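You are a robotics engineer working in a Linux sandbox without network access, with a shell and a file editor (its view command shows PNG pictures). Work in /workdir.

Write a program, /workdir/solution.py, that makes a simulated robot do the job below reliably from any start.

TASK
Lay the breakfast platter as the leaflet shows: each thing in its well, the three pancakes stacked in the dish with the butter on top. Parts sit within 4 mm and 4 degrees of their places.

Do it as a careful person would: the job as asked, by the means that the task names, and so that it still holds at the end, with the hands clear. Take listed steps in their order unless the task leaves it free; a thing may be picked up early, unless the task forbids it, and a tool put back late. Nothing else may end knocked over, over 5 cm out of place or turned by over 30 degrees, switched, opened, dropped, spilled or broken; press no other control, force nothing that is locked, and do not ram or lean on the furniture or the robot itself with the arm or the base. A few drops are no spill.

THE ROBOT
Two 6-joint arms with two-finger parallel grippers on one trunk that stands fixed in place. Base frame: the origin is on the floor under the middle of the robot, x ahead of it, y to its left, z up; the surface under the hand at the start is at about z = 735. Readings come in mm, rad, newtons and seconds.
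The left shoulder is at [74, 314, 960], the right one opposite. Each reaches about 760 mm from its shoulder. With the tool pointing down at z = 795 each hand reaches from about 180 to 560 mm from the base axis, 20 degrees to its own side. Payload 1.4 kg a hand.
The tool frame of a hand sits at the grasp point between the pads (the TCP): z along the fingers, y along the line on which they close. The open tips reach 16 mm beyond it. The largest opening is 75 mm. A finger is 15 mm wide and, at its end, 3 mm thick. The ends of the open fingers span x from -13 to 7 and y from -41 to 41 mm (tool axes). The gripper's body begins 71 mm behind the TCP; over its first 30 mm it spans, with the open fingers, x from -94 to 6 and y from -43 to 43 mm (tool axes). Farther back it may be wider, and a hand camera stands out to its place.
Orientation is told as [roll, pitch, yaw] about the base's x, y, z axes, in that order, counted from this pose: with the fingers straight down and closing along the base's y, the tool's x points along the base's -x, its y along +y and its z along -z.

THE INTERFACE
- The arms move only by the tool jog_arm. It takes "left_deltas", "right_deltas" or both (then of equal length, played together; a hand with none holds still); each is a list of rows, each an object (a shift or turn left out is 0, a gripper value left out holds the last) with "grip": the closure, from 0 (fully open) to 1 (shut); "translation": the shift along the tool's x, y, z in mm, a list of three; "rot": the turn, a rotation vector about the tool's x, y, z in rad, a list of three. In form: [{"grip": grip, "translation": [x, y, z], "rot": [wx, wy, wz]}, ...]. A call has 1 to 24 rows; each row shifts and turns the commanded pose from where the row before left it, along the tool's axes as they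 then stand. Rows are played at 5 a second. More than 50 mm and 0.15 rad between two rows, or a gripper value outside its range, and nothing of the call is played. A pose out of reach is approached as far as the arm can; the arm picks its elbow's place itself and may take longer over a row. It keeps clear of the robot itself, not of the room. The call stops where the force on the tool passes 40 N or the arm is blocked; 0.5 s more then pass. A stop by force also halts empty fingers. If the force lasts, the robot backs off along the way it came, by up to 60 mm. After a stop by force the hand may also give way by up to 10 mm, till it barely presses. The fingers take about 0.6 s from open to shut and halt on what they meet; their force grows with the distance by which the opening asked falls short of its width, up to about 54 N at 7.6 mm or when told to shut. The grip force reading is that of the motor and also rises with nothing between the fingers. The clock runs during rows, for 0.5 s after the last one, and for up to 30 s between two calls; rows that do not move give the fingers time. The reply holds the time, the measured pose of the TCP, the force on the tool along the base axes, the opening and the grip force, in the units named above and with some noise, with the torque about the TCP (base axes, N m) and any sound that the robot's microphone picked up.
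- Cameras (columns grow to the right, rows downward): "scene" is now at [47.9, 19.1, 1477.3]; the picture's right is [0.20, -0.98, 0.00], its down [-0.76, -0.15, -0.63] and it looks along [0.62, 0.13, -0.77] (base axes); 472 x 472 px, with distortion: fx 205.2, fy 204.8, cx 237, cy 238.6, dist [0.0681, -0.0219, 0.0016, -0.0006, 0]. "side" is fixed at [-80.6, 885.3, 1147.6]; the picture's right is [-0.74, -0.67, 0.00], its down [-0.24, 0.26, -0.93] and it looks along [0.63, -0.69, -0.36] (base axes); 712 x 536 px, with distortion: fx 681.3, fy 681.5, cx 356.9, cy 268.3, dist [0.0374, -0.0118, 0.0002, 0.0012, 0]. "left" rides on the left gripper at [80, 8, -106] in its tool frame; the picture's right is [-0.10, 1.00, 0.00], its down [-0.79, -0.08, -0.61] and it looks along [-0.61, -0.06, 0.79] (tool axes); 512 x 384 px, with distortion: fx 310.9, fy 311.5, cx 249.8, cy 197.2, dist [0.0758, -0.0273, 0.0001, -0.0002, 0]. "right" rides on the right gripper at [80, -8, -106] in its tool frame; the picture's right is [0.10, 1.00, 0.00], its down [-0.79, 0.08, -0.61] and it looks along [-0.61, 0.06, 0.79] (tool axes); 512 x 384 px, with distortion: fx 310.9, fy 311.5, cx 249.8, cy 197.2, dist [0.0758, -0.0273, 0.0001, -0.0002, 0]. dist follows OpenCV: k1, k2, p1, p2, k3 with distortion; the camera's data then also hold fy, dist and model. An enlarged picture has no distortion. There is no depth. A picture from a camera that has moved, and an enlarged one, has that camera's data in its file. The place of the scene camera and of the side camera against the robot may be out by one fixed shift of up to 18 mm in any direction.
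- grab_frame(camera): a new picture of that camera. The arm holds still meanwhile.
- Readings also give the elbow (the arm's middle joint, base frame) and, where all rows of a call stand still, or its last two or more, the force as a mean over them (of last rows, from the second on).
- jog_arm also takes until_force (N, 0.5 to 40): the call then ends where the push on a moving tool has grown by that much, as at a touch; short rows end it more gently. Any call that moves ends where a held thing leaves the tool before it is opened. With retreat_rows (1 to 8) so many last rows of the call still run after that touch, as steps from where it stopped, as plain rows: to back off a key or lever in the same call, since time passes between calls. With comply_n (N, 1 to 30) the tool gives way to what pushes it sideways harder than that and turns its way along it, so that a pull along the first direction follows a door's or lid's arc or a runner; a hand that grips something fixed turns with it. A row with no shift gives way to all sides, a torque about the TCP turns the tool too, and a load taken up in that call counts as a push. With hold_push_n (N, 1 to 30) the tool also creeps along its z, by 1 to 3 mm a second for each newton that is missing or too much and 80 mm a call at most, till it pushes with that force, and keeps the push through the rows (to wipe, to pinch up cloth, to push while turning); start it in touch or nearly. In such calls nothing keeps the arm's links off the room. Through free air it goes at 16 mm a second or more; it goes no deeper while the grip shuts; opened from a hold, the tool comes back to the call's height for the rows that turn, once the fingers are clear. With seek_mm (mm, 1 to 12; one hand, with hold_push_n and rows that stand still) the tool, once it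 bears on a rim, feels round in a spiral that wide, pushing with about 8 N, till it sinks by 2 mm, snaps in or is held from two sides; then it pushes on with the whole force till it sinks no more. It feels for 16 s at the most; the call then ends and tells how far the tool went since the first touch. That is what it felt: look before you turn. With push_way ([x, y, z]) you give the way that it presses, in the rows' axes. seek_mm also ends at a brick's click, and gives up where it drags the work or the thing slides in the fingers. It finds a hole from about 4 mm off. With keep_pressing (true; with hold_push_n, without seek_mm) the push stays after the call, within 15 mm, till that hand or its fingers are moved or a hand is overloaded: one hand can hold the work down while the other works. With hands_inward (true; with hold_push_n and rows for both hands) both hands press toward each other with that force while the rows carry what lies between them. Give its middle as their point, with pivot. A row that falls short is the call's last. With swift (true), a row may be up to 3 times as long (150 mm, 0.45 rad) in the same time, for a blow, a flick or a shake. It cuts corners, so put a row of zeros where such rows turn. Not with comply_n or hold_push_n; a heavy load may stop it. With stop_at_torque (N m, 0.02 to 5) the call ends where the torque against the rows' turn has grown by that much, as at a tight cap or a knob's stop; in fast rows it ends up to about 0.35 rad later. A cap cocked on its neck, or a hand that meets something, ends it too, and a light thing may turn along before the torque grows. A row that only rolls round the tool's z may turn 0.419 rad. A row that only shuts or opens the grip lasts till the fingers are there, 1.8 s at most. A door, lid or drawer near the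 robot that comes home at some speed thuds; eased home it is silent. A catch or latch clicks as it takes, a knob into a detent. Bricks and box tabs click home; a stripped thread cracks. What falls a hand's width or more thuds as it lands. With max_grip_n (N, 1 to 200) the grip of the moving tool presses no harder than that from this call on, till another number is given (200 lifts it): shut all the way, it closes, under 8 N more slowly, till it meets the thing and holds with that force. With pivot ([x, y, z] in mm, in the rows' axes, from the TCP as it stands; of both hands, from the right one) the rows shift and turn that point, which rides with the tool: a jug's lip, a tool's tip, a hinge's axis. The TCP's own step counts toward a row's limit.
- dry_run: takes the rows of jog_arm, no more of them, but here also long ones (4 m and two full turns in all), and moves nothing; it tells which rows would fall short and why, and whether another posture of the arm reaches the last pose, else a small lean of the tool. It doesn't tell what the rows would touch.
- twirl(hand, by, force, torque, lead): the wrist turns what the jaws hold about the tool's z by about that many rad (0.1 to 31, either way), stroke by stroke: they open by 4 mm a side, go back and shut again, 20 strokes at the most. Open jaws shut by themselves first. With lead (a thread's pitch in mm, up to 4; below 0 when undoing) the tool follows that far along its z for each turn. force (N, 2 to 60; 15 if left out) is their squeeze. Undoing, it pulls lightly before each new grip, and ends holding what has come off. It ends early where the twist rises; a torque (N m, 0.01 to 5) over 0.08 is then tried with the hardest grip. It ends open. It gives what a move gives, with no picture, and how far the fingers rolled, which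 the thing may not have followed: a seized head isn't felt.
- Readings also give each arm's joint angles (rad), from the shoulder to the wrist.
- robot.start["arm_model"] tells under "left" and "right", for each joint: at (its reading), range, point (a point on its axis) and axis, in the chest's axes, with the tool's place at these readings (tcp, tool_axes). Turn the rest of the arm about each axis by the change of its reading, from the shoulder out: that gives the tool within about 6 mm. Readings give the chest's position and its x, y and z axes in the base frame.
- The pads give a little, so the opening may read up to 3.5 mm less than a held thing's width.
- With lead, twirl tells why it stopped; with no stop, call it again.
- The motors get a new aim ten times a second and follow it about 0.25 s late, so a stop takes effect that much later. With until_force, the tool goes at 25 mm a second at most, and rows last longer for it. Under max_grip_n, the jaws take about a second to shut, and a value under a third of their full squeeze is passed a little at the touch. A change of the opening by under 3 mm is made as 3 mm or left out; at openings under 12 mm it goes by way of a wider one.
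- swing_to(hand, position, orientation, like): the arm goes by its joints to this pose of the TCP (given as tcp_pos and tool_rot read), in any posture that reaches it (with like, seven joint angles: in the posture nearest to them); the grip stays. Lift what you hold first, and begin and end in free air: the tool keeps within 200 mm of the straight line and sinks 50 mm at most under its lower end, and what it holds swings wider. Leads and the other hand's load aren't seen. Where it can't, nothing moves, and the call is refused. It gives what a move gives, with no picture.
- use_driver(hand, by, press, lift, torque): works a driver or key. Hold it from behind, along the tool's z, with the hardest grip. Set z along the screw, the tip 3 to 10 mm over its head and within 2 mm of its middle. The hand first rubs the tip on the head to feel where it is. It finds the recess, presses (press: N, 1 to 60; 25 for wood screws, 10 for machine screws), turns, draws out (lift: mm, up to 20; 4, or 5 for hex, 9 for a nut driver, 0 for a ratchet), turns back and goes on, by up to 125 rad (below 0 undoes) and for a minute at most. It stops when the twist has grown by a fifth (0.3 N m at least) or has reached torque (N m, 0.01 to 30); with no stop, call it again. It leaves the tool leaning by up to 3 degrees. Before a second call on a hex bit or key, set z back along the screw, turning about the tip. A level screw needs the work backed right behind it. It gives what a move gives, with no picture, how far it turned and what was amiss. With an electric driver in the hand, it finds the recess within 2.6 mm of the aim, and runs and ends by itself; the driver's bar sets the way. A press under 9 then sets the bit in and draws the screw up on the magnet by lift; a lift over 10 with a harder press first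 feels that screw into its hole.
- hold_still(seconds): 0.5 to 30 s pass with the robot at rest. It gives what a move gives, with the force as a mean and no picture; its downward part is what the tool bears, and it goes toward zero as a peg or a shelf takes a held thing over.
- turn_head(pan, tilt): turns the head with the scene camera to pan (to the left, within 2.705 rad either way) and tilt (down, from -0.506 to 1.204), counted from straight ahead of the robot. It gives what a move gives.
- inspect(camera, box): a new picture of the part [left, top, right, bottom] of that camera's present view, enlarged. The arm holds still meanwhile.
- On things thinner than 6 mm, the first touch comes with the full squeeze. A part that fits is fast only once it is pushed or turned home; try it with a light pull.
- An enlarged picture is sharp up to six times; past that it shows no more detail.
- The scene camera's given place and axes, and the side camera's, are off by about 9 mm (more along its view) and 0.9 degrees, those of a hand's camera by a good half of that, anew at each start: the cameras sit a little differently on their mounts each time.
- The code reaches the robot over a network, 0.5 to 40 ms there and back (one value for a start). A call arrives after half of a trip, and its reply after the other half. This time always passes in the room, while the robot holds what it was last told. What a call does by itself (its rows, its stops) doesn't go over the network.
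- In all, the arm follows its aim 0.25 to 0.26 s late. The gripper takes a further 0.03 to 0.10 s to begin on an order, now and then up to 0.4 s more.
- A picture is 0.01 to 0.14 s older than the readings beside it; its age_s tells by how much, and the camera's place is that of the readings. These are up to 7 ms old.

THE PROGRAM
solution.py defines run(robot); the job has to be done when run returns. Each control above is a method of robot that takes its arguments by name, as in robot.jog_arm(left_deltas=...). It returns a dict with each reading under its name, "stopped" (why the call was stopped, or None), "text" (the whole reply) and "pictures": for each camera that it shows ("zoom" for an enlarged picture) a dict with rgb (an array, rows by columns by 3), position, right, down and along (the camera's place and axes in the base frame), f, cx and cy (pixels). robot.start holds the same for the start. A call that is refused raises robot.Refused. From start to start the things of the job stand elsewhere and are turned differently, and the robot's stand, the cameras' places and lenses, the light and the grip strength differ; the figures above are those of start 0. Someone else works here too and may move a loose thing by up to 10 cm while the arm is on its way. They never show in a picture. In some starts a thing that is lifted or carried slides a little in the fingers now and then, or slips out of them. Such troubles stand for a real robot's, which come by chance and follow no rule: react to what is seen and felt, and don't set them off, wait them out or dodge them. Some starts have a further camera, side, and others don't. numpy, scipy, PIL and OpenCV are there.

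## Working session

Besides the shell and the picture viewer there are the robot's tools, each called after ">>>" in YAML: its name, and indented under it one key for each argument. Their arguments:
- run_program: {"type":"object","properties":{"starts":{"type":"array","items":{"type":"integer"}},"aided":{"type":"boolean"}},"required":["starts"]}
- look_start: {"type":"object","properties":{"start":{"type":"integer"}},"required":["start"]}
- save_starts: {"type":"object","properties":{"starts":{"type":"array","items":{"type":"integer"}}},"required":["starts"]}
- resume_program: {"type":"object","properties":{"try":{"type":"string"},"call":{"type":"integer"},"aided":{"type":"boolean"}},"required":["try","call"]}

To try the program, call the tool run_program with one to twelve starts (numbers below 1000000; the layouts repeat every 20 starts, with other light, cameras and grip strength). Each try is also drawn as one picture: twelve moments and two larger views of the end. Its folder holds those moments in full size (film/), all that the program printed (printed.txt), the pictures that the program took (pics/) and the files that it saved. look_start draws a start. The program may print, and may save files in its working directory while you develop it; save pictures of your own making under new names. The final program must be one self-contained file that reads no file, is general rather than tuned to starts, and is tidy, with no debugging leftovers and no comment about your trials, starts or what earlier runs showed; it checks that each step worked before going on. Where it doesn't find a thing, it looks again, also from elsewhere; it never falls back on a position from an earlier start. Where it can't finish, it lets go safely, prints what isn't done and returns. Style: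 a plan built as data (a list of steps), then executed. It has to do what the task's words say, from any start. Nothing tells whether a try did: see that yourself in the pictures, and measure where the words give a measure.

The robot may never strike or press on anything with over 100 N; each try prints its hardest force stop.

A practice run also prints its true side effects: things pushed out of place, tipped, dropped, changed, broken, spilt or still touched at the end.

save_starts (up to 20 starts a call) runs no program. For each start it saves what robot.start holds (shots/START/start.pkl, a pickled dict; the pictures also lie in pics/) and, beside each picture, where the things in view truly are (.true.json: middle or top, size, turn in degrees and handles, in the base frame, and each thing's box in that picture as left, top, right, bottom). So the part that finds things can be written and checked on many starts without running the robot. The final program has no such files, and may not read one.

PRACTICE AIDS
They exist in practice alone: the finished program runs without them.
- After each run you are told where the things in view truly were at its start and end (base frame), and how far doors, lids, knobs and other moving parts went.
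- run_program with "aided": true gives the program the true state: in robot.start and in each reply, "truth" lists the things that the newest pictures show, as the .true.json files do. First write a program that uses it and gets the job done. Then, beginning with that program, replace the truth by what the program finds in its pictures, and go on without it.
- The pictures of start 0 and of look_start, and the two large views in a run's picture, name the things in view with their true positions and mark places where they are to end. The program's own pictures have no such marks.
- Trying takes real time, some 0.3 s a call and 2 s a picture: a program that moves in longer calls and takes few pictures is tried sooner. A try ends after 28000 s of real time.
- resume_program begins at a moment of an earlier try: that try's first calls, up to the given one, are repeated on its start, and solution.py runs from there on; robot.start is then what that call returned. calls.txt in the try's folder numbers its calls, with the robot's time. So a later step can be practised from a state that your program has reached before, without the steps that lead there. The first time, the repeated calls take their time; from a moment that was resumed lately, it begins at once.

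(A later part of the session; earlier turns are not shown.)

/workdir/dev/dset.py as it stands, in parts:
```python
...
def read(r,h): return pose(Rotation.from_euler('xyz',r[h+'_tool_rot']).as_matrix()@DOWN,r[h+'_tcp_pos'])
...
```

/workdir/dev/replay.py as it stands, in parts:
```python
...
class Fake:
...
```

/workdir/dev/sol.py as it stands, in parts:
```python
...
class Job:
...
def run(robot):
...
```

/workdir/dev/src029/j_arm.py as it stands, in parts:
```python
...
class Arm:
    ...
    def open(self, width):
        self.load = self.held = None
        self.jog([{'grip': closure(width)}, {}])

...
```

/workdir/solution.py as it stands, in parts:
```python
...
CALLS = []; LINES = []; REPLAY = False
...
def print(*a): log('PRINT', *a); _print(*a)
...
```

```bash
cd /workdir/dev && cat > spotdump.py <<'EOF'
import sys, pickle, copy, glob, types, numpy as np, io, contextlib
import sol as N
from replay import Fake, Stop
d=sys.argv[1]; kinds=sys.argv[2].split(',')
S=types.ModuleType('S'); sys.modules['S']=S; exec(compile(open(f'/workdir/runs/{d}/solution.py').read(),'S','exec'),S.__dict__); S.REPLAY=True
out=[]; f=S.Job.spot
def spot(s,thing,view):
    if thing.kind in kinds:
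        tr=None
        for n,k,r in S.CALLS[::-1]:
            t=[t for t in r.get('truth') or [] if thing.kind in t['name']]
            if t: tr=t[0]; break
        w,th,v=copy.deepcopy((s.world,thing,view)); w.__class__=N.World
        for t in w.things+w.fixtures+[w.slab]: t.__class__=N.Thing; t.views=[]
        v.__class__=N.View; out.append((len(S.CALLS),tr,w,th,v))
    return f(s,thing,view)
S.Job.spot=spot
with contextlib.redirect_stdout(io.StringIO()):
    try: S.run(Fake(d,int(sys.argv[3]) if len(sys.argv)>3 else 10**9))
    except Stop: pass
pickle.dump(out,open(f'/tmp/spots_{d}.pkl','wb')); print(d,len(out))
EOF
nproc; df -h /tmp | tail -1; (for a in "142 spoon,fork" "143 spoon,fork" "147 spoon,fork" "145 spoon,fork"; do OMP_NUM_THREADS=1 OPENBLAS_NUM_THREADS=1 python spotdump.py 061_start$a & done; wait)
```

```text
2
/dev/vda        252G   15G   67G  19% /
061_start145 15
Still running in the background as job /tmp/bash_jobs.1000/9d8bc141b099 (pid 18785).
```

```bash
cd /workdir; ls dev dev/src; ls /tmp/spots_* 2>/dev/null; cat /tmp/bash_jobs.1000/9d8bc141b099/rc 2>/dev/null; wc -l dev/src/*.py; cat dev/build.sh
```

```text
dev:
a9.py
a9b.py
aims.py
anch_017_1.pkl
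anch_017_18.pkl
anch_017_2.pkl
anch_017_3.pkl
bm1.py
brief.py
build.sh
cal.py
cal20.pkl
cam.py
clean031.py
clean033.py
clean046.py
clean052.py
clean053.py
clear.py
cmp.py
col.pkl
cu1.py
cu2.py
cu3.py
cyc.py
cyc2.py
data.py
dd1.py
di1.py
drop.py
drop2.py
dset.py
ed.py
edge.py
edgepics.py
eg7.py
ends.py
exp1.py
exp10.py
exp11.py
exp2.py
exp3.py
exp4.py
exp5.py
exp6.py
exp7.py
exp8.py
exp9.py
exp_body.py
f1.py
f2.py
f3.py
f4.py
f5.py
f6.py
f7.py
fitbody.py
fitbody2.py
fitplay.py
flatpics.py
fr.py
fr2.py
fr3.py
g1.py
g2.py
gp1.py
gp2.py
gr1.py
grain.py
grips.pkl
gs1.py
gv.py
gw.py
gx.py
gy.py
gz.py
harness.py
he1.py
he2.py
he3.py
he4.py
he5.py
he6.py
hook.py
hooked033.py
judge.py
kin.py
load.py
mem1.py
mkanch.py
models20.pkl
mv1.py
nw1.py
op2.py
op3.py
p1.py
p2.py
p3.py
par.sh
ph1.py
plat.py
po1.py
poses14.pkl
r7.sh
refposes.pkl
replay.py
resnap.py
resume.py
ro1.py
ro2.py
ro3.py
ro4.py
same.py
sc1.py
sc2.py
sc3.py
se1.py
seq.py
show.py
shuttle.py
side1.py
side17.pkl
side2.py
side3.py
sl1.py
smoke.py
snap.py
sol.py
sp1.py
sp2.py
sp3.py
sp4.py
sp5.py
spotdump.py
src
src029
src031
src053
t1.py
t10.py
t11.py
t2.py
t3.py
t4.py
t44.py
t44b.py
t44c.py
t47.py
t49.py
t5.py
t55.py
t55b.py
t6.py
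t7.py
t8.py
t9.py
tools_list.py
track.py
truth.py
v1.py
v2.py
v3.py
v4.py
v5.py
v6.py
v7.py
vis.py
wy1.py

dev/src:
a_geometry.py
b_shapes.py
c_parts.py
d_vision.py
e_platter.py
f_kinematics.py
g_world.py
h_hand.py
i_planner.py
j_arm.py
k_plan.py
l_job.py
/tmp/spots_061_start142.pkl
/tmp/spots_061_start143.pkl
/tmp/spots_061_start145.pkl
/tmp/spots_061_start147.pkl
0
   119 dev/src/a_geometry.py
    79 dev/src/b_shapes.py
    84 dev/src/c_parts.py
   200 dev/src/d_vision.py
   101 dev/src/e_platter.py
   117 dev/src/f_kinematics.py
   509 dev/src/g_world.py
   130 dev/src/h_hand.py
   270 dev/src/i_planner.py
   249 dev/src/j_arm.py
    41 dev/src/k_plan.py
   581 dev/src/l_job.py
  2480 total
#!/bin/bash
# usage: build.sh [extra.py]  -> dev/sol.py (library, with log calls) and solution.py (clean when no extras are given)
cd /workdir/dev; (cat src/*.py; echo; echo 'def log(*a): pass') > sol.py
if [ $# -gt 0 ]; then cat sol.py "$@" > ../solution.py; else cat src/*.py | grep -v '^ *log(' | python -c "
import sys,re
s=sys.stdin.read()
s=re.sub(r'\n+(# -{20,})', r'\n\n\n\1', s, flags=0).replace('Rotation\n\n\n# ---','Rotation\n\n# ---')
s=re.sub(r'\n{4,}', '\n\n\n', s).rstrip('\n')+'\n'
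sys.stdout.write(s)" > ../solution.py; fi
```

```bash
cd /workdir; cat dev/src/g_world.py dev/src/l_job.py
```

```text
# ---------------------------------------------------------------- the table and what lies on it

CELL = 2.
GRID_CENTRE, GRID_HALF = np.array([480., 0.]), np.array([420., 860.])
GRID = np.dstack(np.meshgrid(*(c + np.arange(-h, h + 1, CELL) for c, h in zip(GRID_CENTRE, GRID_HALF)), indexing='ij'))
RING_ON_BOARD = (117, -80, 7)
SLAB_CENTRE = np.array([0., 0., 835.])
ON_SLOT_RIM = [pose(rot_x(side * 15 * DEG), (0, side * 1.3, 2.2)) for side in (-1, 1)]     # a handle with one edge on the rim
SURE, LIKELY, CLEAR, FOUND = .88, .75, .68, .5      # grades of a fit
WOOD_LIKE = ('egg', 'cruet')                        # kinds for which wood and its shadows can pass


def cells(points):
    """Flat indices into a height map."""
    ij = np.clip(((points[..., :2] - GRID[0, 0]) / CELL + .5).astype(np.int32), 0, np.array(GRID.shape[:2], np.int32) - 1)
    return ij[..., 0] * GRID.shape[1] + ij[..., 1]


def disc(radius):
    n = int(round(radius / CELL))
    return (np.hypot(*np.mgrid[-n:n + 1, -n:n + 1]) <= n + .3).astype(np.uint8)


def grid_in(T):
    return (GRID - T[:2, 3]) @ rot_z(heading(T))[:2, :2]


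def beyond_rectangle(points, half, corner):
    """How far points lie outside a rectangle with round corners; negative inside."""
    over = np.abs(points) - half + corner
    return np.linalg.norm(np.maximum(over, 0), axis=-1) + np.minimum(over.max(-1), 0) - corner


def raise_to(heights, points):
    np.maximum.at(heights.reshape(-1), cells(points), points[:, 2])


def likeness(tone, colour):
    """How well tones, taken against the wood's, agree with a colour: 0 to 1."""
    mean, spread = np.array(COLOURS[colour], np.float32)
    return 1 / (1 + (((tone - mean) / spread) ** 2).sum(-1) / 6) ** 3


def wood_tone(view, platter):
    uv = view.project(apply(platter, np.insert(np.mgrid[-100:101:8., -165:166:8.].reshape(2, -1).T, 2, 0, axis=1)))
    tone = sample(view.tone, uv)
    return np.median(tone[view.contains(uv) & wooden(tone)], 0)


def hold_level(T, goal):
    """Equations that let T slide and spin, but keep the height and the lean of a goal."""
    weights = np.array([.1, .1, 2, 2 / DEG, 2 / DEG, .2 / DEG])
    return np.diag(weights), weights * twist_between(T, goal, T[:3, 3])


def on_edge(kind, T):
    """Which of its narrow sides a fork or spoon lies on, as 1 or -1; 0 if it lies flat, and for other kinds."""
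    return int(np.sign(T[2, 1])) if kind in RIVALS and abs(T[2, 1]) > .6 else 0


def usual_way_up(kind, T):
    """Of the poses that look the same, the one that is most like the thing's pose on the platter."""
    if kind == 'napkin':
        turns = [flip @ rot_z(a) for flip in (np.eye(3), rot_x(np.pi)) for a in around(360)]
        return T @ pose(max(turns, key=lambda R: (T[0, :3] @ R[:, 2]) - T[2, :3] @ R[:, 0]))
    return T @ pose(rot_x(np.pi)) if kind in BOXES + ('pancake',) and T[2, 2] < 0 and not on_edge(kind, T) else T


def edge_directions(tone, noise):
    """The direction of the tone's slope in each pixel as a vector at twice its angle, of length up to 1 on a clear edge."""
    aa = ab = bb = 0
    for channel, weight in enumerate(CONTRAST):
        a, b = np.gradient(tone[..., channel] * weight)
        aa, ab, bb = aa + a * a, ab + a * b, bb + b * b
    return np.dstack([aa - bb, 2 * ab]) / (aa + bb + noise)[..., None]


def roundness(view, centres, radius):
    """How much of the outline of a ball at each of these centres shows in the picture."""
    scale = float(1 / np.median(view.mm_per_pixel(centres))) if len(centres) else 1.
    doubled = edge_directions(view.tone, .0008 / scale ** 2)
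    doubled = cv2.GaussianBlur(doubled * (cv2.dilate(view.taken, disc(4)) == 0)[..., None], (0, 0), 2 * scale)
    way = unit(centres - view.pose[:3, 3])
    first = unit(np.cross(way, (0, 1, 0)))
    a = around(24)[:, None]
    uv = view.project(centres[:, None] + radius * (np.cos(a) * first[:, None] + np.sin(a) * np.cross(way, first)[:, None]))
    out = unit(uv - uv.mean(1, keepdims=True))
    weights = np.stack([out[..., 1] ** 2 - out[..., 0] ** 2, 2 * out[..., 0] * out[..., 1]], -1)
    parts = [(sample(doubled, uv[i:i + 30000]) * weights[i:i + 30000]).sum(-1).mean(1) for i in range(0, len(uv), 30000)]
    return np.maximum(np.concatenate(parts + [[]]), 0)


@dataclass(eq=False)
class Thing:
    kind: str
    pose: np.ndarray = None     # None while it is lost
    seat: np.ndarray = None     # its place in the platter's frame
    views: list = field(default_factory=list)       # pictures of it where it now lies
    hidden: bool = False        # whether it is only presumed to lie under another thing
    last_seen: np.ndarray = None
    mirages: list = field(default_factory=list)     # where the head's camera has seemed to show it since it was last held

    @property
    def shape(self):
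        return SHAPES[self.kind]

    def lose(self):
        self.last_seen, self.pose, self.views, self.hidden = self.pose[:3, 3], None, [], False

    def triangles(self):
        return apply(self.pose, self.shape.vertices)[self.shape.faces]

    def points(self):
        return apply(self.pose, np.vstack([self.shape.points, self.shape.vertices]))


class World:
    """Everything seen so far, in a frame in which the platter is level."""

    def __init__(self, platter):
        self.platter, self.boards, self.fixtures, self.things = platter, [], [], []
        self.slab = Thing('slab', pose(p=SLAB_CENTRE))
        self.failures = []                                              # hands and tool poses at which a move went wrong
        self.wood = {}                                                  # the wood's tone in each camera
        self.leaflet = np.zeros(GRID.shape[:2], np.float32)             # heights
        self.clutter = np.zeros(GRID.shape[:2], bool)                   # where something unknown may stand
        self.level()

    def level(self):
        """Rebuild the height map of the table, the boards and the platter."""
        ground = np.full(GRID.shape[:2], TABLE, np.float32)
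        for board in self.boards:
            ground[beyond_rectangle(grid_in(board), BOARD_HALF, 15) < 0] = BOARD_TOP
        local = grid_in(self.platter)
        ground[beyond_rectangle(local, PLATTER_HALF, 20) < 0] = PLATTER_TOP
        for x, y, r in ROUND_WELLS.values():
            ground[np.linalg.norm(local - (x, y), axis=-1) < r] = PLATTER_TOP - WELL_DEPTH
        for x, y, a, b in SLOTS.values():
            ground[(np.abs(local - (x, y)) < (a, b)).all(-1)] = PLATTER_TOP - WELL_DEPTH
        for fixture in self.fixtures:
            raise_to(ground, fixture.points())
        self.ground, self.sunken = ground, (beyond_rectangle(local, PLATTER_HALF, 20) < -3).reshape(-1)
        front = np.mean([board[0, 3] - BOARD_HALF[0] for board in self.boards] or [self.platter[0, 3] - 170])
        self.on_table = (GRID[..., 0] > max(front, 190)).reshape(-1)

    def others(self, thing=None):
        return [other for other in self.things if other is not thing and other.pose is not None]

    def upon(self, thing):
        """The things that lie on a thing."""
        if thing.pose is None:
            return []
        bottom = thing.points()[:, 2].min()
        return [other for other in self.others(thing) if other.points()[:, 2].min() > bottom + 3
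                and np.linalg.norm((other.pose - thing.pose)[:2, 3]) < min(.7 * thing.shape.radius, 30)]

    def beneath_others(self, thing):
        """The poses that a thing would have right under each of the things that lie on it, the lowest first."""
        above = sorted(self.upon(thing), key=lambda other: other.pose[2, 3])
        return [shifted(thing.pose, (other.pose - thing.pose)[:3, 3] * (1, 1, 0)) for other in above]

    def miss(self, thing):
        """A thing that does not show where it was is lost; but a pancake may be hidden under the next one."""
        if any(thing.kind == other.kind for other in self.upon(thing)):
            thing.pose, thing.views, thing.hidden = self.beneath_others(thing)[0], [], True
        else:
            thing.lose()

    def least_grade(self, thing, T):
        """How good a fit from near by has to be to be believed."""
        return CLEAR if thing.kind in WOOD_LIKE or self.clutter.reshape(-1)[cells(T[:3, 3])] else FOUND

    def heights(self, *without):
        heights = self.ground.copy()
        for other in self.others():
            if other not in without:
                raise_to(heights, other.points())
        return cv2.morphologyEx(heights, cv2.MORPH_CLOSE, np.ones((2, 2), np.uint8))

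    def hiding(self, eye, centre, radius, without=None):
        """The triangles of whatever may stand between an eye and a ball."""
        way = unit(centre - eye)
        near = [other for other in self.others(without)
                if np.linalg.norm(np.cross(other.pose[:3, 3] - eye, way)) < radius + other.shape.radius]
        return [other.triangles() for other in near + [self.slab]]

    def tones(self, view, uv=None):
        return (view.tone if uv is None else sample(view.tone, uv)) - self.wood[view.camera]

    def find_boards(self, view):
        tone, covered, _ = plan_view(view, self.tones(view), BOARD_TOP, GRID_CENTRE, GRID_HALF, CELL)
        evidence = (likeness(tone, 'green') - likeness(tone, 'wood')) * covered
        self.boards = []
        for side in (1, -1):
            best, n = (0,), 105
            for yaw in np.arange(-12, 12.1, 1.) * DEG:
                local = np.mgrid[-n:n + 1, -n:n + 1].transpose(1, 2, 0) * CELL @ rot_z(yaw)[:2, :2]
                beyond = (np.abs(local) - BOARD_HALF).max(-1)
                template = (np.clip(-beyond, -1, 1) * (beyond < 16)).astype(np.float32)
                score = cv2.filter2D(evidence, -1, template) * (side * grid_in(self.platter)[..., 1] > 200)
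                if score.max() > best[0]:
                    best = (score.max(), pose(rot_z(yaw), (*GRID.reshape(-1, 2)[score.argmax()], BOARD_TOP)))
            if best[0] > 4000:
                self.boards.append(best[1])
                if side > 0:
                    self.fixtures = [Thing('ring', best[1] @ pose(p=RING_ON_BOARD))]
        self.level()

    def find_leaflet(self, view):
        """The leaflet leans back from its lower edge, which is where paper begins behind the platter."""
        tone, covered, points = plan_view(view, self.tones(view), TABLE, self.platter[:2, 3] + (290, 0), (170, 340), CELL)
        paper = ((tone[..., 1] > -.08) & (tone[..., 2] < -.26) & covered).astype(np.uint8)
        paper = cv2.morphologyEx(paper, cv2.MORPH_OPEN, np.ones((2, 9), np.uint8))
        front = points[paper.argmax(0), np.arange(paper.shape[1]), :2][paper.any(0)]
        best = (60, None)
        for yaw in np.arange(-30, 30.1, .5) * DEG:
            local = front @ rot_z(yaw)[:2, :2]
            agree = np.abs(local[:, :1] - local[:, 0]) < 2.5
            row = agree[agree.sum(1).argmax()] if len(front) else agree
            if row.sum() > best[0]:
                best = (row.sum(), pose(rot_z(yaw), (*front[row].mean(0), TABLE)))
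        edge = best[1] if best[1] is not None else self.platter @ pose(p=(170, 0, 0))
        local = grid_in(edge)
        within = (local[..., 0] > -2) & (np.abs(local[..., 1]) < 240)
        self.leaflet = np.where(within, TABLE + np.minimum(8 + 1.5 * local[..., 0], 270), 0).astype(np.float32)

    def find_clutter(self, view):
        """Mark sharp outlines that belong to nothing known."""
        tone, covered, _ = plan_view(view, self.tones(view), TABLE, GRID_CENTRE, GRID_HALF, CELL)
        steep = np.linalg.norm(np.stack(np.gradient(tone, axis=(0, 1)), -1) * CONTRAST[:, None], axis=-2)
        odd = ((steep * (.6, 1)).max(-1) > .07) | (likeness(tone, 'wood') < .03) | ~covered
        known = (self.ground > TABLE).astype(np.uint8)
        for thing in self.others():
            known.reshape(-1)[cells(view.on_plane(view.project(thing.points()), TABLE))] = 1
        odd &= (cv2.dilate(known, disc(18)) == 0) & (GRID[..., 0] > 260) & (np.abs(grid_in(self.platter)[..., 1]) > 340)
        odd &= cv2.erode(self.on_table.reshape(odd.shape).astype(np.uint8), disc(20)) > 0
        self.clutter = cv2.morphologyEx(odd.astype(np.uint8), cv2.MORPH_CLOSE, disc(16)) > 0

    # -- measuring things

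    def resting(self, thing):
        """A prior that makes a thing touch what is under it, and lie flat where that is flat."""
        heights = self.heights(thing, *self.upon(thing))
        floor, bumps = cv2.erode(heights, disc(4)).reshape(-1), cv2.dilate(heights, disc(2)).reshape(-1)

        def prior(T):
            points = apply(T, thing.shape.points[:1500])
            under = cells(points)
            gap = np.clip(0, (points[:, 2] - bumps[under]).min(), (points[:, 2] - floor[under]).min())
            firm = 1 / (1.2 + (points[:, 2] - floor[under]).min() - (points[:, 2] - bumps[under]).min())
            up = T[2, :3]
            faces = np.vstack([np.eye(3), -np.eye(3)]) if thing.kind in BOXES else np.array([UP, -UP, unit(up * (1, 1, 0))])
            lean = np.cross(T[:3, :3] @ faces[(faces @ up).argmax()], UP)
            flat = bumps[under].max() - floor[under].min() < 1 and np.linalg.norm(lean) < .35
            stiff = 0 if thing.kind == 'egg' else 1 / DEG if flat else .2 / DEG if thing.kind in RIVALS else .04 / DEG
            return np.diag([0, 0, firm, stiff, stiff, 0]), np.r_[0, 0, -gap * firm, stiff * lean]
        return prior

    def near_seat(self, thing, T):
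        return thing.seat is not None and np.linalg.norm((self.platter @ thing.seat - T)[:3, 3]) < 15

    def mark_wells(self, view):
        """Keep the rims of the wells and slots from being taken for the outlines of things."""
        view.taken = np.zeros(view.rgb.shape[:2], np.uint8)
        for rim in RIMS:
            rim = apply(self.platter, rim)
            uv = view.project(rim)
            width = int(2 + 1.2 / view.mm_per_pixel(rim).mean())
            for a, b in zip(uv, np.roll(uv, 1, 0)):
                if view.contains(np.array([a, b]), -60).all():
                    cv2.line(view.taken, *(tuple(int(round(x)) for x in end) for end in (a, b)), 1, width)

    def fit(self, thing, T, views, reaches, prior, shape=None, fussy=1.):
        """Fit a thing's outline, and grade it by outline and colours; `fussy` tells how much the colours count."""
        shape = shape or SHAPES['spoon on edge' if thing.kind == 'spoon' and on_edge(thing.kind, T) else thing.kind]
        hiding = {view: view.blockers + self.hiding(view.pose[:3, 3], T[:3, 3], shape.radius, thing) for view in views}

        def edges_of(T, view, reach):
            points, along, keys, share = outline(shape.rough if shape.rough and reach > 2 else shape, T, view, hiding[view])
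            shown = (points[:, 2] > PLATTER_TOP) | ~self.sunken[cells(points)]
            if len(points):
                shown &= keys.any(1) | (sample(view.taken, view.project(points)) == 0)
            return points[shown], along[shown], keys[shown], share
        fit = fit_edges(T, views, edges_of, reaches, prior)
< truncated lines 286-791 >
... inverse(tool) @ fit.pose

    # -- moving things

    def below(self, step):
        """The step whose thing this step's thing rests on, if any."""
        earlier = [other for other in self.steps[:self.steps.index(step)] if other.well == step.well]
        return earlier[-1] if earlier else None

    def place_of(self, step):
        return self.world.platter @ step.seat

    def goal(self, step):
        """Where to let go: what goes into or onto another thing follows that thing's small offset."""
        T, below = shifted(self.place_of(step), step.let_go * UP), self.below(step)
        if below is not None:
            share = .5 if step.well == 'dish' else 1.
            T = shifted(T, share * (below.thing.pose - self.place_of(below))[:3, 3] * (1, 1, 0))
        return T

    def error(self, step):
        """How far a step's thing is from its place: a shift in mm and a turn in degrees."""
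        T, place = step.thing.pose, self.place_of(step)
        if step.kind in ('napkin', 'pancake'):
            angle = np.arccos(min(abs(T[:3, 2] @ place[:3, 2]), 1))
        else:
            angle = angle_between(T, place @ symmetries(step.kind, 360)).min()
        return (T - place)[:3, 3], angle / DEG

    def done(self, step):
        if step.thing is None or step.thing.pose is None or step.thing.hidden:
            return False
        shift, angle = self.error(step)
        return max(np.linalg.norm(shift), angle) < step.leeway

    def hover(self, arm, T, room, least, opening):
        """A pose above T at which the hand is clear of everything."""
        for height in range(least, 200, 10):
            above = within_reach(arm.model, shifted(T, height * way_out(T)))
            if room.hand_gap(arm.hand, posture(arm.model, above)[0], above, opening, 6) > 10:
                break
        return above

    def approach(self, thing, step):
        """Plan a move, and look at its thing from over the grasp until the plan stands; None if no move is needed after all."""
        world, ready = self.world, None
        for _ in range(5):
            if thing.kind == 'egg' or on_edge(thing.kind, thing.pose):
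                self.study(thing)
            if thing is step.thing and self.done(step):
                return None
            move = plan_move(world, self.models, thing, self.goal(step) if thing is step.thing else None, ready)
            arm, T = self.use(move.hand), thing.pose @ move.grasp
            if ready and ready[0] == move.hand and arm.near(T, .3, 30):
                return move
            room = Room(world)
            arm.travel(self.hover(arm, T, room, 55, FULL_OPENING), room, FULL_OPENING)
            view, ready = arm.look(), (move.hand, arm.tool)
            if world.on_platter(thing.pose):
                self.anchor(arm, view)
            self.measure(thing, view)
        raise Trouble(f'no steady view of the {thing.kind}')

    def pick(self, thing, move):
        """Close the fingers on a thing and lift it; return the tool's pose at the grasp."""
        world, arm, T = self.world, self.arms[move.hand], thing.pose @ move.grasp
        room, q = Room(world, thing), posture(arm.model, T)[0]
        choices = [(min(move.width + spare, FULL_OPENING), margin) for spare, margin in ((22, 6), (18, 3), (13, 2), (9, 2))]
        opening = next((width for width, margin in choices if room.hand_gap(arm.hand, q, T, width, margin) > .8), move.width + 7)
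        if thing.kind in BITES:
            opening = arm.prime(move.width - BITES[thing.kind], opening)
        world.failures.append((arm.hand, T))
        above = self.hover(arm, T, Room(world), 20, opening)
        arm.go_straight(above, closure(opening))
        arm.settle(above, PADS, within(1.5, 5, 2.5), 3)
        arm.go_straight(shifted(T, 2 * way_out(T)))
        miss = arm.settle(T, PADS, within(1, 1, 1.5), 10)
        if np.linalg.norm(miss) > 5:
            raise Trouble(f'the fingers did not get down around the {thing.kind}')
        if thing.kind in BITES:
            arm.pinch(move.width - BITES[thing.kind], GRASPS[thing.kind].force)
        else:
            arm.shut(GRASPS[thing.kind].force)
        log('pick', thing.kind, move.hand, move.final, 'tilt', np.arccos(-T[2, 2]) / DEG, 'open', opening, 'miss', miss, 'opening', arm.opening, arm.reply[arm.hand + '_finger_force'])
        thing.views, thing.mirages = [], []
        if not -SQUASH.get(thing.kind, min(5.5, .65 * move.width)) < arm.opening - move.width < 6:
            raise Trouble(f'the fingers did not close on the {thing.kind} as expected')
        off, T = inverse(arm.tool) @ T, arm.tool
        arm.load, arm.held = thing, pose(rot_y(turn_of(off)[1]), off[:3, 3] * (1, 0, 1)) @ move.held
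        arm.rise(25)
        world.failures.pop()
        return T

    def release_pose(self, arm, target, room, steady):
        """The tool's pose that brings the load to a target, or to just above it.

        The load is turned as suits the arm best, and if `steady`, as little as may be.
        """
        T = target @ symmetries(arm.load.kind, 72) @ inverse(arm.held)
        T = np.concatenate([shifted(T, lift * UP) for lift in (0, 1.5, 3, 5)])
        cost = strain(arm.model, T, arm.opening, room, GRASPS[arm.load.kind].slant) + 1.5 * (T[:, 2, 3] - T[0, 2, 3])
        cost += steady * np.minimum(4 * angle_between(arm.tool, T), 2)
        if not np.isfinite(cost).any():
            raise Trouble(f'the {arm.load.kind} cannot be put there the way it is held')
        return T[cost.argmin()]

    def deliver(self, arm, target, step=None):
        """Carry the load to a resting place or to a step's goal, measure how it hangs over that, and set it down."""
        looks, rounds = 0, list(PECKS)
        for _ in range(6 + 2 * len(PECKS)):
            room = Room(self.world, arm.load)
            T = self.release_pose(arm, self.goal(step) if step else target, room, looks > 0)
            depth = max(step.sinks - (T @ arm.held - self.place_of(step))[2, 3], 0) if step else 0
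            if not (looks and arm.near(T, .2, 20)):
                arm.travel(shifted(T, (SLIDE + 8) * UP), room)
                looks = 1
            elif looks == 1 and step:
                arm.go_straight(shifted(T, (depth + 7) * UP))
                looks = 2
            elif self.lower(arm, T, depth, rounds.pop(0)) or not rounds:
                return
            else:
                arm.go_straight(shifted(T, (depth + 9) * UP))
            view = arm.look()
            self.anchor(arm, view)
            self.measure_held(arm, view)
        raise Trouble(f'the {arm.load.kind} does not stay put in the fingers')

    def lower(self, arm, T, depth, pecks):
        """Lower the load until the tool is at T, which takes it `depth` mm into a close fit; tell whether it got past the rim."""
        load = apply(T @ arm.held, arm.load.shape.vertices)
        foot = apply(inverse(T), np.r_[(T @ arm.held)[:2, 3], load[:, 2].min()])
        across = unit(T[:3, 1] * (1, 1, 0))
        leeway = within(.6, 1, .8 if arm.load.shape.radius > 60 else 1.5)
        self.world.failures.append((arm.hand, T))
        if arm.miss(T, foot)[2] < -depth - 14:
            arm.go_straight(shifted(T, (depth + 6) * UP))
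        for x, y in pecks:
            aim = shifted(T, x * np.cross(across, UP) + y * across)
            miss = arm.settle(shifted(aim, max(depth - 1, 0) * UP), foot, leeway, 16, hover=(3, 9))
            if np.linalg.norm(miss) > 4:
                raise Trouble(f'the {arm.load.kind} does not get over its place')
            log('above', miss)
            miss = arm.set_down(aim, foot)
            log('down', miss, depth)
            home = miss[2] > -.6 * depth or depth < 3
            if home:
                break
        self.world.failures.pop()
        return home

    def put(self, move, step, origin, grasp):
        """Set the load down as planned; failing that, back where it came from. Then let go and see where it is."""
        arm, thing = self.arms[move.hand], self.arms[move.hand].load
        for target, goal_of in ((move.target, step if move.final else None), (origin, None)):
            try:
                self.deliver(arm, target, goal_of)
                break
            except Trouble as trouble:
                if arm.load is None:
                    raise
                print(f'{step.kind}: {trouble}')
                self.world.failures.append((arm.hand, grasp))
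                arm.rise(20)
        else:
            arm.travel(shifted(grasp, 25 * UP), Room(self.world, thing))
            arm.go_straight(grasp)
        self.let_go(arm)
        view = arm.look()
        self.anchor(arm, view)
        self.measure(thing, view)
        if move.final:
            step.leeway = min(step.leeway + .3, MOST_LEEWAY)
            self.study(thing)

    def let_go(self, arm):
        """Open the fingers as far as there is room, and take the hand up and away."""
        thing, T, width = arm.load, arm.tool, max(arm.opening, GRASPS[arm.load.kind].width.min())
        thing.pose, room = T @ arm.held, Room(self.world, thing)
        spare = next((spare for spare in (16, 12, 8)
                      if room.hand_gap(arm.hand, arm.q, shifted(T, 2 * UP), width + spare, 2) > .8), 6)
        arm.open_to(max(width + spare, 13))
        log('opened', spare, (arm.tool - T)[:3, 3])
        arm.go_straight(self.hover(arm, T, Room(self.world), 70 if thing.shape.radius > 60 else 55, FULL_OPENING))
        arm.open_to(FULL_OPENING)

    def in_the_way(self, step):
        """The topmost thing, if any, that lies on this step's thing or on its place."""
        earlier = [other.thing for other in self.steps[:self.steps.index(step)] if other.well == step.well or self.done(other)]
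        thing, found = step.thing, []
        for T, level in ((thing.pose, thing.pose[2, 3]), (self.place_of(step), 0)):
            covered = np.zeros(GRID.shape[0] * GRID.shape[1], bool)
            covered[cells(apply(T, thing.shape.points))] = True
            found += [other for other in self.world.others(thing) if other not in earlier
                      and other.pose[2, 3] > level and covered[cells(other.points())].sum() > 120]
        return max(found, key=lambda other: other.pose[2, 3], default=None)

    def neighbour(self, thing):
        """The nearest thing, if any, that may keep the hand from a thing and is not in its place yet."""
        placed = [step.thing for step in self.steps if self.done(step)]
        distances = {other: np.linalg.norm((other.pose - thing.pose)[:2, 3]) - other.shape.radius
                     for other in self.world.others(thing) if other not in placed}
        return min((other for other in distances if distances[other] < 100), key=distances.get, default=None)

    def assign(self, step):
        """Give a step the nearest thing of its kind that no earlier step has. A lost one counts as near: it may be in the way."""
        taken, place = [other.thing for other in self.steps[:self.steps.index(step)]], self.place_of(step)
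        free = [thing for thing in self.world.things if thing.kind == step.kind and thing not in taken]
        step.thing = min(free, key=lambda thing: 10 if thing.pose is None else np.linalg.norm((thing.pose - place)[:3, 3]))
        step.thing.seat = step.seat

    def next_step(self):
        """The first step that is not done, or no longer, and that can be tried."""
        for step in self.steps:
            self.assign(step)
            below = self.below(step)
            if self.done(step):
                step.leeway = MOST_LEEWAY
            elif step.tries > 0 and (below is None or self.done(below)):
                return step
        return None

    def work_on(self, step):
        """Search for a step's thing, clear the way for it, or move it toward its place."""
        thing = step.thing
        step.tries -= 1
        try:
            if thing.pose is None:
                self.find(thing)
                return
            thing = self.in_the_way(step) or (step.dead_ends > 1 and self.neighbour(thing)) or thing
            step.dead_ends = min(step.dead_ends, 1) if thing is step.thing else 0
            move = self.approach(thing, step)
            if move is not None:
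                origin = thing.pose
                self.put(move, step, origin, self.pick(thing, move))
            log('error', step.kind, *self.error(step))
        except Trouble as trouble:
            print(f'{step.kind}: {trouble}')
            self.recover()
            if isinstance(trouble, Hopeless):
                step.tries, step.dead_ends, step.leeway = step.tries - 2, step.dead_ends + 1, MOST_LEEWAY
                self.look_again(thing)

    def look_again(self, thing):
        """Measure a thing and what is around it afresh; if no hand's camera gets to see it, it counts as lost."""
        if thing.pose is None:
            return
        thing.views = []
        with suppress(Trouble):
            self.study(thing)
            self.survey()
        if thing.pose is not None and not thing.views:
            thing.lose()

    def recover(self):
        """Free the hands and bring them into open air; a load is first lowered onto what is under it."""
        for arm in self.arms.values():
            if not arm.parked:
                with suppress(Trouble):
                    if arm.load is not None:
                        thing, bottom = arm.load, apply(arm.tool @ arm.held, arm.load.shape.points)
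                        arm.go_straight(shifted(arm.tool, -max(Room(self.world, thing).gap(bottom, 0), 0) * UP))
                        thing.pose = arm.tool @ arm.held
                with suppress(Trouble):
                    arm.open_to(min(arm.opening + 14, FULL_OPENING))
                    if arm.tool[2, 3] < PLATTER_TOP + 250:
                        arm.rise(60)

    def lay(self):
        """Go through the plan, and again if a look at the whole shows that something is amiss."""
        for _ in range(ROUNDS):
            for step in self.steps:
                step.tries = TRIES
            for step in iter(self.next_step, None):
                self.work_on(step)
            with suppress(Trouble):
                self.survey()
            if all(self.done(step) for step in self.steps):
                break

    def finish(self):
        """Take the hands clear, and tell how the job stands."""
        with suppress(self.robot.Refused):
            self.recover()
        for arm in self.arms.values():
            with suppress(Trouble, self.robot.Refused):
                self.park(arm)
        undone = [step.kind for step in self.steps if not self.done(step)]
        print('Not in its place: ' + ', '.join(undone) if undone else 'The platter is laid.')


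def run(robot):
    job = Job(robot)
    try:
        job.prepare()
        job.lay()
    except (Trouble, robot.Refused) as trouble:
        print(f'Giving up: {trouble}')
    job.finish()
```

```bash
cd /workdir; sed -n 283,509p dev/src/g_world.py
```

```text
                shown &= keys.any(1) | (sample(view.taken, view.project(points)) == 0)
            return points[shown], along[shown], keys[shown], share
        fit = fit_edges(T, views, edges_of, reaches, prior)
        points, colours = apply(fit.pose, shape.points[:400]), shape.colours[shape.point_face[:400]]
        grades = []
        for view, match in zip(views, fit.match):
            seen = view.sees(points, hiding[view] + [apply(fit.pose, shape.vertices)[shape.faces]])
            tone = self.tones(view, view.project(points))
            likes = [likeness(tone[seen & (colours == c)], c) for c in set(colours)]
            weights = [min(len(like), 4 if c == 'steel' else 12) for c, like in zip(set(colours), likes)]
            colour = sum(w * like.mean() for w, like in zip(weights, likes) if w) / max(sum(weights), 1)
            fit.colour += colour / len(views)
            grades.append(match * min(1., colour / fussy / (.45 if view.camera == 'scene' else .22)))
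        fit.grade = float(np.dot(grades, fit.sight) / max(sum(fit.sight), .3))
        return fit

    def unexplained(self, view, thing):
        """The pixels that may show a thing: the free part of the working area, and the tops that it may lie on."""
        small = np.dstack(np.meshgrid(*(np.arange(0, n, 4.) for n in view.size)))
        spots = view.on_plane(small, PLATTER_TOP + 5)
        local = np.abs(apply(inverse(self.platter), spots) - (60, 0, 0))
        inside = (local[..., 0] < 270) & (local[..., 1] < 600) & (self.leaflet.reshape(-1)[cells(spots)] < TABLE + 60)
        inside[inside] = view.sees(spots[inside], view.blockers + [self.slab.triangles()])
        free = np.ones(view.rgb.shape[:2], np.uint8)
        for other in sorted(self.others(thing), key=lambda other: other.pose[2, 3]):
            corners = apply(other.pose, other.shape.vertices)
            uv = view.project(corners).astype(np.int32)
            if view.contains(uv).any():
                cv2.fillConvexPoly(free, cv2.convexHull(uv), 0)
                if thing.kind in BEARS.get(other.kind, ()):
                    cv2.fillConvexPoly(free, cv2.convexHull(uv[corners[:, 2] > corners[:, 2].max() - 1.5]), 1)
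        return free * cv2.resize(inside.astype(np.uint8), tuple(view.size), interpolation=cv2.INTER_NEAREST)

    def candidates(self, thing, view, near=None, count=7):
        """Spots on the table, or on what stands there, where the picture suggests this thing."""
        tone, colour, half = self.tones(view), LOOKS[thing.kind][0], min(thing.shape.height / 2, 20)
        like = likeness(tone, colour)
        if colour != 'shell':
            like /= like + likeness(tone, 'wood') + likeness(tone, 'green') + .1
        like *= self.unexplained(view, thing)
        score, covered, points = plan_view(view, like, BOARD_TOP + half, GRID_CENTRE, GRID_HALF, 2 * CELL)
        blur = {'dish': 28, 'lid': 4, 'butter': 6, 'fork': 8, 'spoon': 8}.get(thing.kind, 11)
        score = cv2.GaussianBlur(score * covered, (0, 0), blur / (2 * CELL))
        if near is not None:
            score *= np.linalg.norm(points[..., :2] - near[:2], axis=-1) < 160
        if thing.kind == 'egg':
            score[score < .12] = 0
            score[score > 0] = score[score > 0] ** .5 * roundness(view, points[score > 0], 23)
        peaks = np.flatnonzero((score == cv2.dilate(score, disc(8))) & (score > .2 * score.max()) & (score > .02))
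        spots = points.reshape(-1, 1, 3)[peaks[np.argsort(-score.reshape(-1)[peaks])[:count]]]
        rays = spots + np.linspace(90, 0, 46)[:, None] * (view.pose[:3, 3] - spots) / (view.pose[2, 3] - spots[..., 2:])
        landed = rays[..., 2] < np.maximum(self.floor(thing)[cells(rays)], BOARD_TOP) + half + 1
        return list(rays[np.arange(len(rays)), landed.argmax(1)])

    def floor(self, thing):
        """The heights of what is broad enough to bear a thing."""
        return cv2.erode(self.heights(thing, *self.upon(thing)), disc(6)).reshape(-1)

    def guesses(self, thing, view, spot, attitudes, count=3):
        """The poses near a spot at which the thing's colours and outline roughly agree with the picture."""
        shape, eye, floor = thing.shape, view.pose[:3, 3], self.floor(thing)
        frame = aligning(UP, unit(spot - eye))
        play, distance = int(6 + shape.radius / 4) * 2, np.linalg.norm(spot - eye)
        n = int(shape.radius * 1.6 + play)
        patch = spot + np.insert(np.mgrid[-n:n + 1, -n:n + 1].transpose(1, 2, 0), 2, 0, axis=-1) @ frame.T
        tone = self.tones(view, view.project(patch))
        doubled = cv2.GaussianBlur(edge_directions(tone, .002), (0, 0), 1.5).reshape(-1, 2)
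        names = sorted(set(shape.colours))
        likes = np.array([cv2.GaussianBlur(likeness(tone, c), (0, 0), 1).ravel() for c in names])
        steps = np.mgrid[-play:play + 1:2, -play:play + 1:2].reshape(2, -1).T
        own, colours = shape.points[:260], shape.colours[shape.point_face[:260]]

        def to_patch(points):
            d = (points - eye) @ frame
            return d[:, :2] / d[:, 2:] * distance

        def indices(points):
            ij = np.clip(np.round(to_patch(points)).astype(int) + n + steps[:, None], 0, 2 * n)
            return ij[..., 0] * (2 * n + 1) + ij[..., 1]

        def settle(T, through):
            """T slid along a camera ray until it rests."""
            for _ in range(2):
                points = apply(T, own)
                T = shifted(T, -through / through[2] * (points[:, 2] - floor[cells(points)]).min())
            return T

        found = []
        for R in attitudes:
            key = own[(colours == LOOKS[thing.kind][0]) & (shape.normals[shape.point_face[:260]] @ R.T @ frame[:, 2] < 0)]
            T = settle(pose(R, spot - R @ (key.mean(0) if len(key) else np.zeros(3))), frame[:, 2])
            seen = view.sees(apply(T, own), [apply(T, shape.vertices)[shape.faces]])
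            points, along = outline(shape, T, view, count=70)[:2]
            if seen.sum() < 10 or len(points) < 10:
                continue
            angle = 2 * np.arctan2(*(to_patch(points + along) - to_patch(points)).T[::-1])
            edge = -(doubled[indices(points)] * np.c_[np.cos(angle), np.sin(angle)]).sum(-1).mean(1)
            score = 2 * edge + likes[np.searchsorted(names, colours[seen]), indices(apply(T, own[seen]))].mean(1)
            step = frame[:, :2] @ steps[score.argmax()] * np.linalg.norm(T[:3, 3] - eye) / distance
            found.append((score.max(), settle(shifted(T, step), frame[:, 2])))
        return [T for _, T in sorted(found, key=lambda pair: -pair[0])[:count]]

    def possible(self, thing, fit, view):
        """Whether a fit can be believed: enough in sight, not within the leaflet, nor where the head was misled before."""
        T = fit.pose
        points = apply(T, thing.shape.points[:200])
        under = cells(points)
        in_leaflet = (self.leaflet.reshape(-1)[under] > points[:, 2] + 10) & (self.ground.reshape(-1)[under] == TABLE)
        mirage = view.camera == 'scene' and any(np.linalg.norm(place - T[:3, 3]) < 11 for place in thing.mirages)
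        return fit.sight[0] > .45 and in_leaflet.mean() < .3 and not mirage

    def is_rival(self, thing, fit, view):
        """Whether what was taken for the fork is rather the spoon, or the other way round."""
        if thing.kind not in RIVALS:
            return False
        eye, rival = view.pose[:3, 3], RIVALS[thing.kind]
        way = unit(apply(fit.pose, HANDLE_MIDDLE) - eye)
        if any(np.linalg.norm(np.cross(apply(other.pose, HANDLE_MIDDLE) - eye, way)) < 11
               for other in self.others() if other.kind == rival):
            return True
        return any(self.fit(thing, T, [view], (3, 2, 1.5, 1), self.resting(thing), SHAPES[rival]).match[0] > fit.match[0]
                   for T in (fit.pose, pose(rot_z(heading(fit.pose)), fit.pose[:3, 3])))

    def search(self, thing, view, near=None):
        """The best fit of a lost thing anywhere in a picture, or near a point; None if there is none."""
        best, merit, prior, reaches = None, -np.inf, self.resting(thing), (4, 3, 2, 1.5, 1)
        spots = [(spot, 0) for spot in self.candidates(thing, view, near)]
        if near is not None:
            spots.append((near, 0))
        elif thing.seat is not None and view.camera == 'scene':
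            spots.append(((self.platter @ thing.seat)[:3, 3], .35))
        for attitudes, handicap in zip(LOOKS[thing.kind][1:], (0, .2)):
            for spot, doubt in spots:
                for T in self.guesses(thing, view, spot, attitudes):
                    fit = self.fit(thing, T, [view], reaches, prior)
                    worth = fit.merit * min(fit.sight[0] / .7, 1) - handicap - doubt
                    if worth > merit and self.possible(thing, fit, view) and not self.is_rival(thing, fit, view):
                        best, merit = fit, worth
                if best and best.grade > SURE:
                    break
            if best and best.grade > LIKELY:
                break
        return best

    def locate(self, thing, view):
        """The best fit where a thing is thought to be; failing that, leaning there; failing that, nearby."""
        T, prior, reaches = thing.pose, self.resting(thing), (6, 4, 3, 2, 1.5, 1)
        fit = best_of(self.fit(thing, start, [view], reaches, prior, fussy=.4) for start in [T] + self.beneath_others(thing))
        if self.near_seat(thing, T):
            fit = best_of([fit, self.fit_seated(thing, T, [view])])
        if fit.grade < LIKELY:
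            foot = T[:3, 3] - thing.shape.height / 2 * UP
            leaning = [twisted(T, np.r_[2 * UP, turn_of(R)], foot) for R in tilts((9, 6))]
            fit = best_of([fit] + [self.fit(thing, T, [view], reaches, prior, fussy=.4) for T in leaning])
        other = self.search(thing, view, T[:3, 3]) if fit.grade < LIKELY else None
        if other is None or other.grade < CLEAR:
            return fit
        return other if other.merit > fit.merit + min(.1 + np.linalg.norm((other.pose - T)[:3, 3]) / 200, .3) else fit

    def fit_seated(self, thing, T, views, off=np.eye(4)):
        """The best fit of a thing that has the height and the lean of its place, or of a pose that is off by so much."""
        seat, stiff = self.platter @ thing.seat @ off, 0 if thing.kind == 'egg' else 5 / DEG

        def prior(T):
            lean = np.cross(T[:3, :3] @ seat[2, :3], UP)
            return np.diag([0, 0, 2, stiff, stiff, 0]), np.r_[0, 0, 2 * (seat - T)[2, 3], stiff * lean]
        upright = aligning(T[:3, :3] @ seat[2, :3], UP) @ T[:3, :3]
        starts = (pose(upright, seat[:3, 3]), pose(upright if stiff else T[:3, :3], np.r_[T[:2, 3], seat[2, 3]]))
        return best_of(self.fit(thing, start, views, (3, 2, 1.5, 1, 1), prior, fussy=.4) for start in starts)

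    def refine(self, thing, T, views):
        """The best fit to several pictures among the poses that look much like T."""
        fit = partial(self.fit, thing, views=views, prior=self.resting(thing), fussy=1. if thing.pose is None else .4)
        if thing.kind == 'cup':
            body = fit(T, reaches=(5, 3, 2, 1.5), shape=SHAPES['bare cup']).pose
            known = (T if thing.pose is None else thing.pose)[:3, :3]
            starts = [self.turned_to_handle(thing, pose(aligning(known[:, 2], body[:3, 2]) @ known, body[:3, 3]), views)]
        else:
            turns = [rot_x(np.pi)] if on_edge(thing.kind, T) else LOOKALIKES.get(thing.kind, [])
            rough = [fit(T @ pose(R), reaches=(5, 3, 2)) for R in FLAT + turns]
            starts = [start.pose for start in sorted(rough, key=lambda fit: -fit.merit)[:3]]
        best = best_of(fit(start, reaches=(2, 1.5, 1, 1)) for start in starts)
        best.pose = usual_way_up(thing.kind, best.pose)
        if not self.near_seat(thing, best.pose):
            return best
        leans = best.pose[2, :3] @ thing.seat[2, :3] < np.cos(6 * DEG)
        options = [(best, .14 if leans or len(views) > 1 else .35), (self.fit_seated(thing, best.pose, views), 0)]
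        if thing.kind in RIVALS:
            options += [(self.fit_seated(thing, best.pose, views, off), .04 if len(views) > 1 else .15) for off in ON_SLOT_RIM]
        log('  options', *options)
        return max(options, key=lambda option: option[0].merit - option[1])[0]

    def confirms(self, thing, view):
        """Whether a picture shows a thing just where it is thought to be, or hides that spot."""
        fit = self.fit(thing, thing.pose, [view], (4, 3, 2, 1.5, 1), lambda T: hold_level(T, thing.pose), fussy=.6)
        change = twist_between(thing.pose, fit.pose, thing.pose[:3, 3])
        log('confirm', thing, fit, change[:3], change[5] / DEG)
        still = np.linalg.norm(change[:3]) < 2.5 and abs(change[5]) < min(3 / thing.shape.radius, 2.5 * DEG)
        return fit.sight[0] < .3 or (fit.grade > .6 and still)

    def turned_to_handle(self, cup, T, views):
        """A cup's pose, turned about its axis until its handle covers most blue beside its body."""
        angles = np.arange(-180, 180, 1.5) * DEG
        turned = T @ pose(rot_z(angles))
        loop = apply(turned, cup.shape.points[np.hypot(*cup.shape.points[:, :2].T) > 31][:60])
        evidence = .05 * np.exp(-(angles / .2) ** 2) * (cup.pose is not None)
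        for view in views:
            eye, body = view.pose[:3, 3], apply(T, SHAPES['bare cup'].vertices * 1.04)[SHAPES['bare cup'].faces]
            beside = view.sees(loop, view.blockers + self.hiding(eye, T[:3, 3], cup.shape.radius, cup))
            beside[beside] = unhidden(eye, loop[beside], [body], -100)
            tone = self.tones(view, view.project(loop))
            blue = likeness(tone, 'blue')
            blue /= blue + sum(likeness(tone, colour) for colour in ('wood', 'green', 'white')) + .01
            evidence += ((blue - .4) * beside).mean(1)
        return turned[cv2.GaussianBlur(evidence, (0, 0), 1).argmax()]

    def move_platter(self, T):
        """Take over a new level pose of the platter; what stands on it goes along."""
        T = pose(rot_z(heading(T)), (*T[:2, 3], PLATTER_TOP))
        for thing in self.others():
            if self.on_platter(thing.pose):
                thing.pose, thing.views = T @ inverse(self.platter) @ thing.pose, []
        self.platter = T
        self.level()

    def on_platter(self, T, margin=0.):
        return beyond_rectangle(apply(inverse(self.platter), T[:3, 3])[:2], PLATTER_HALF, 20) < margin
```

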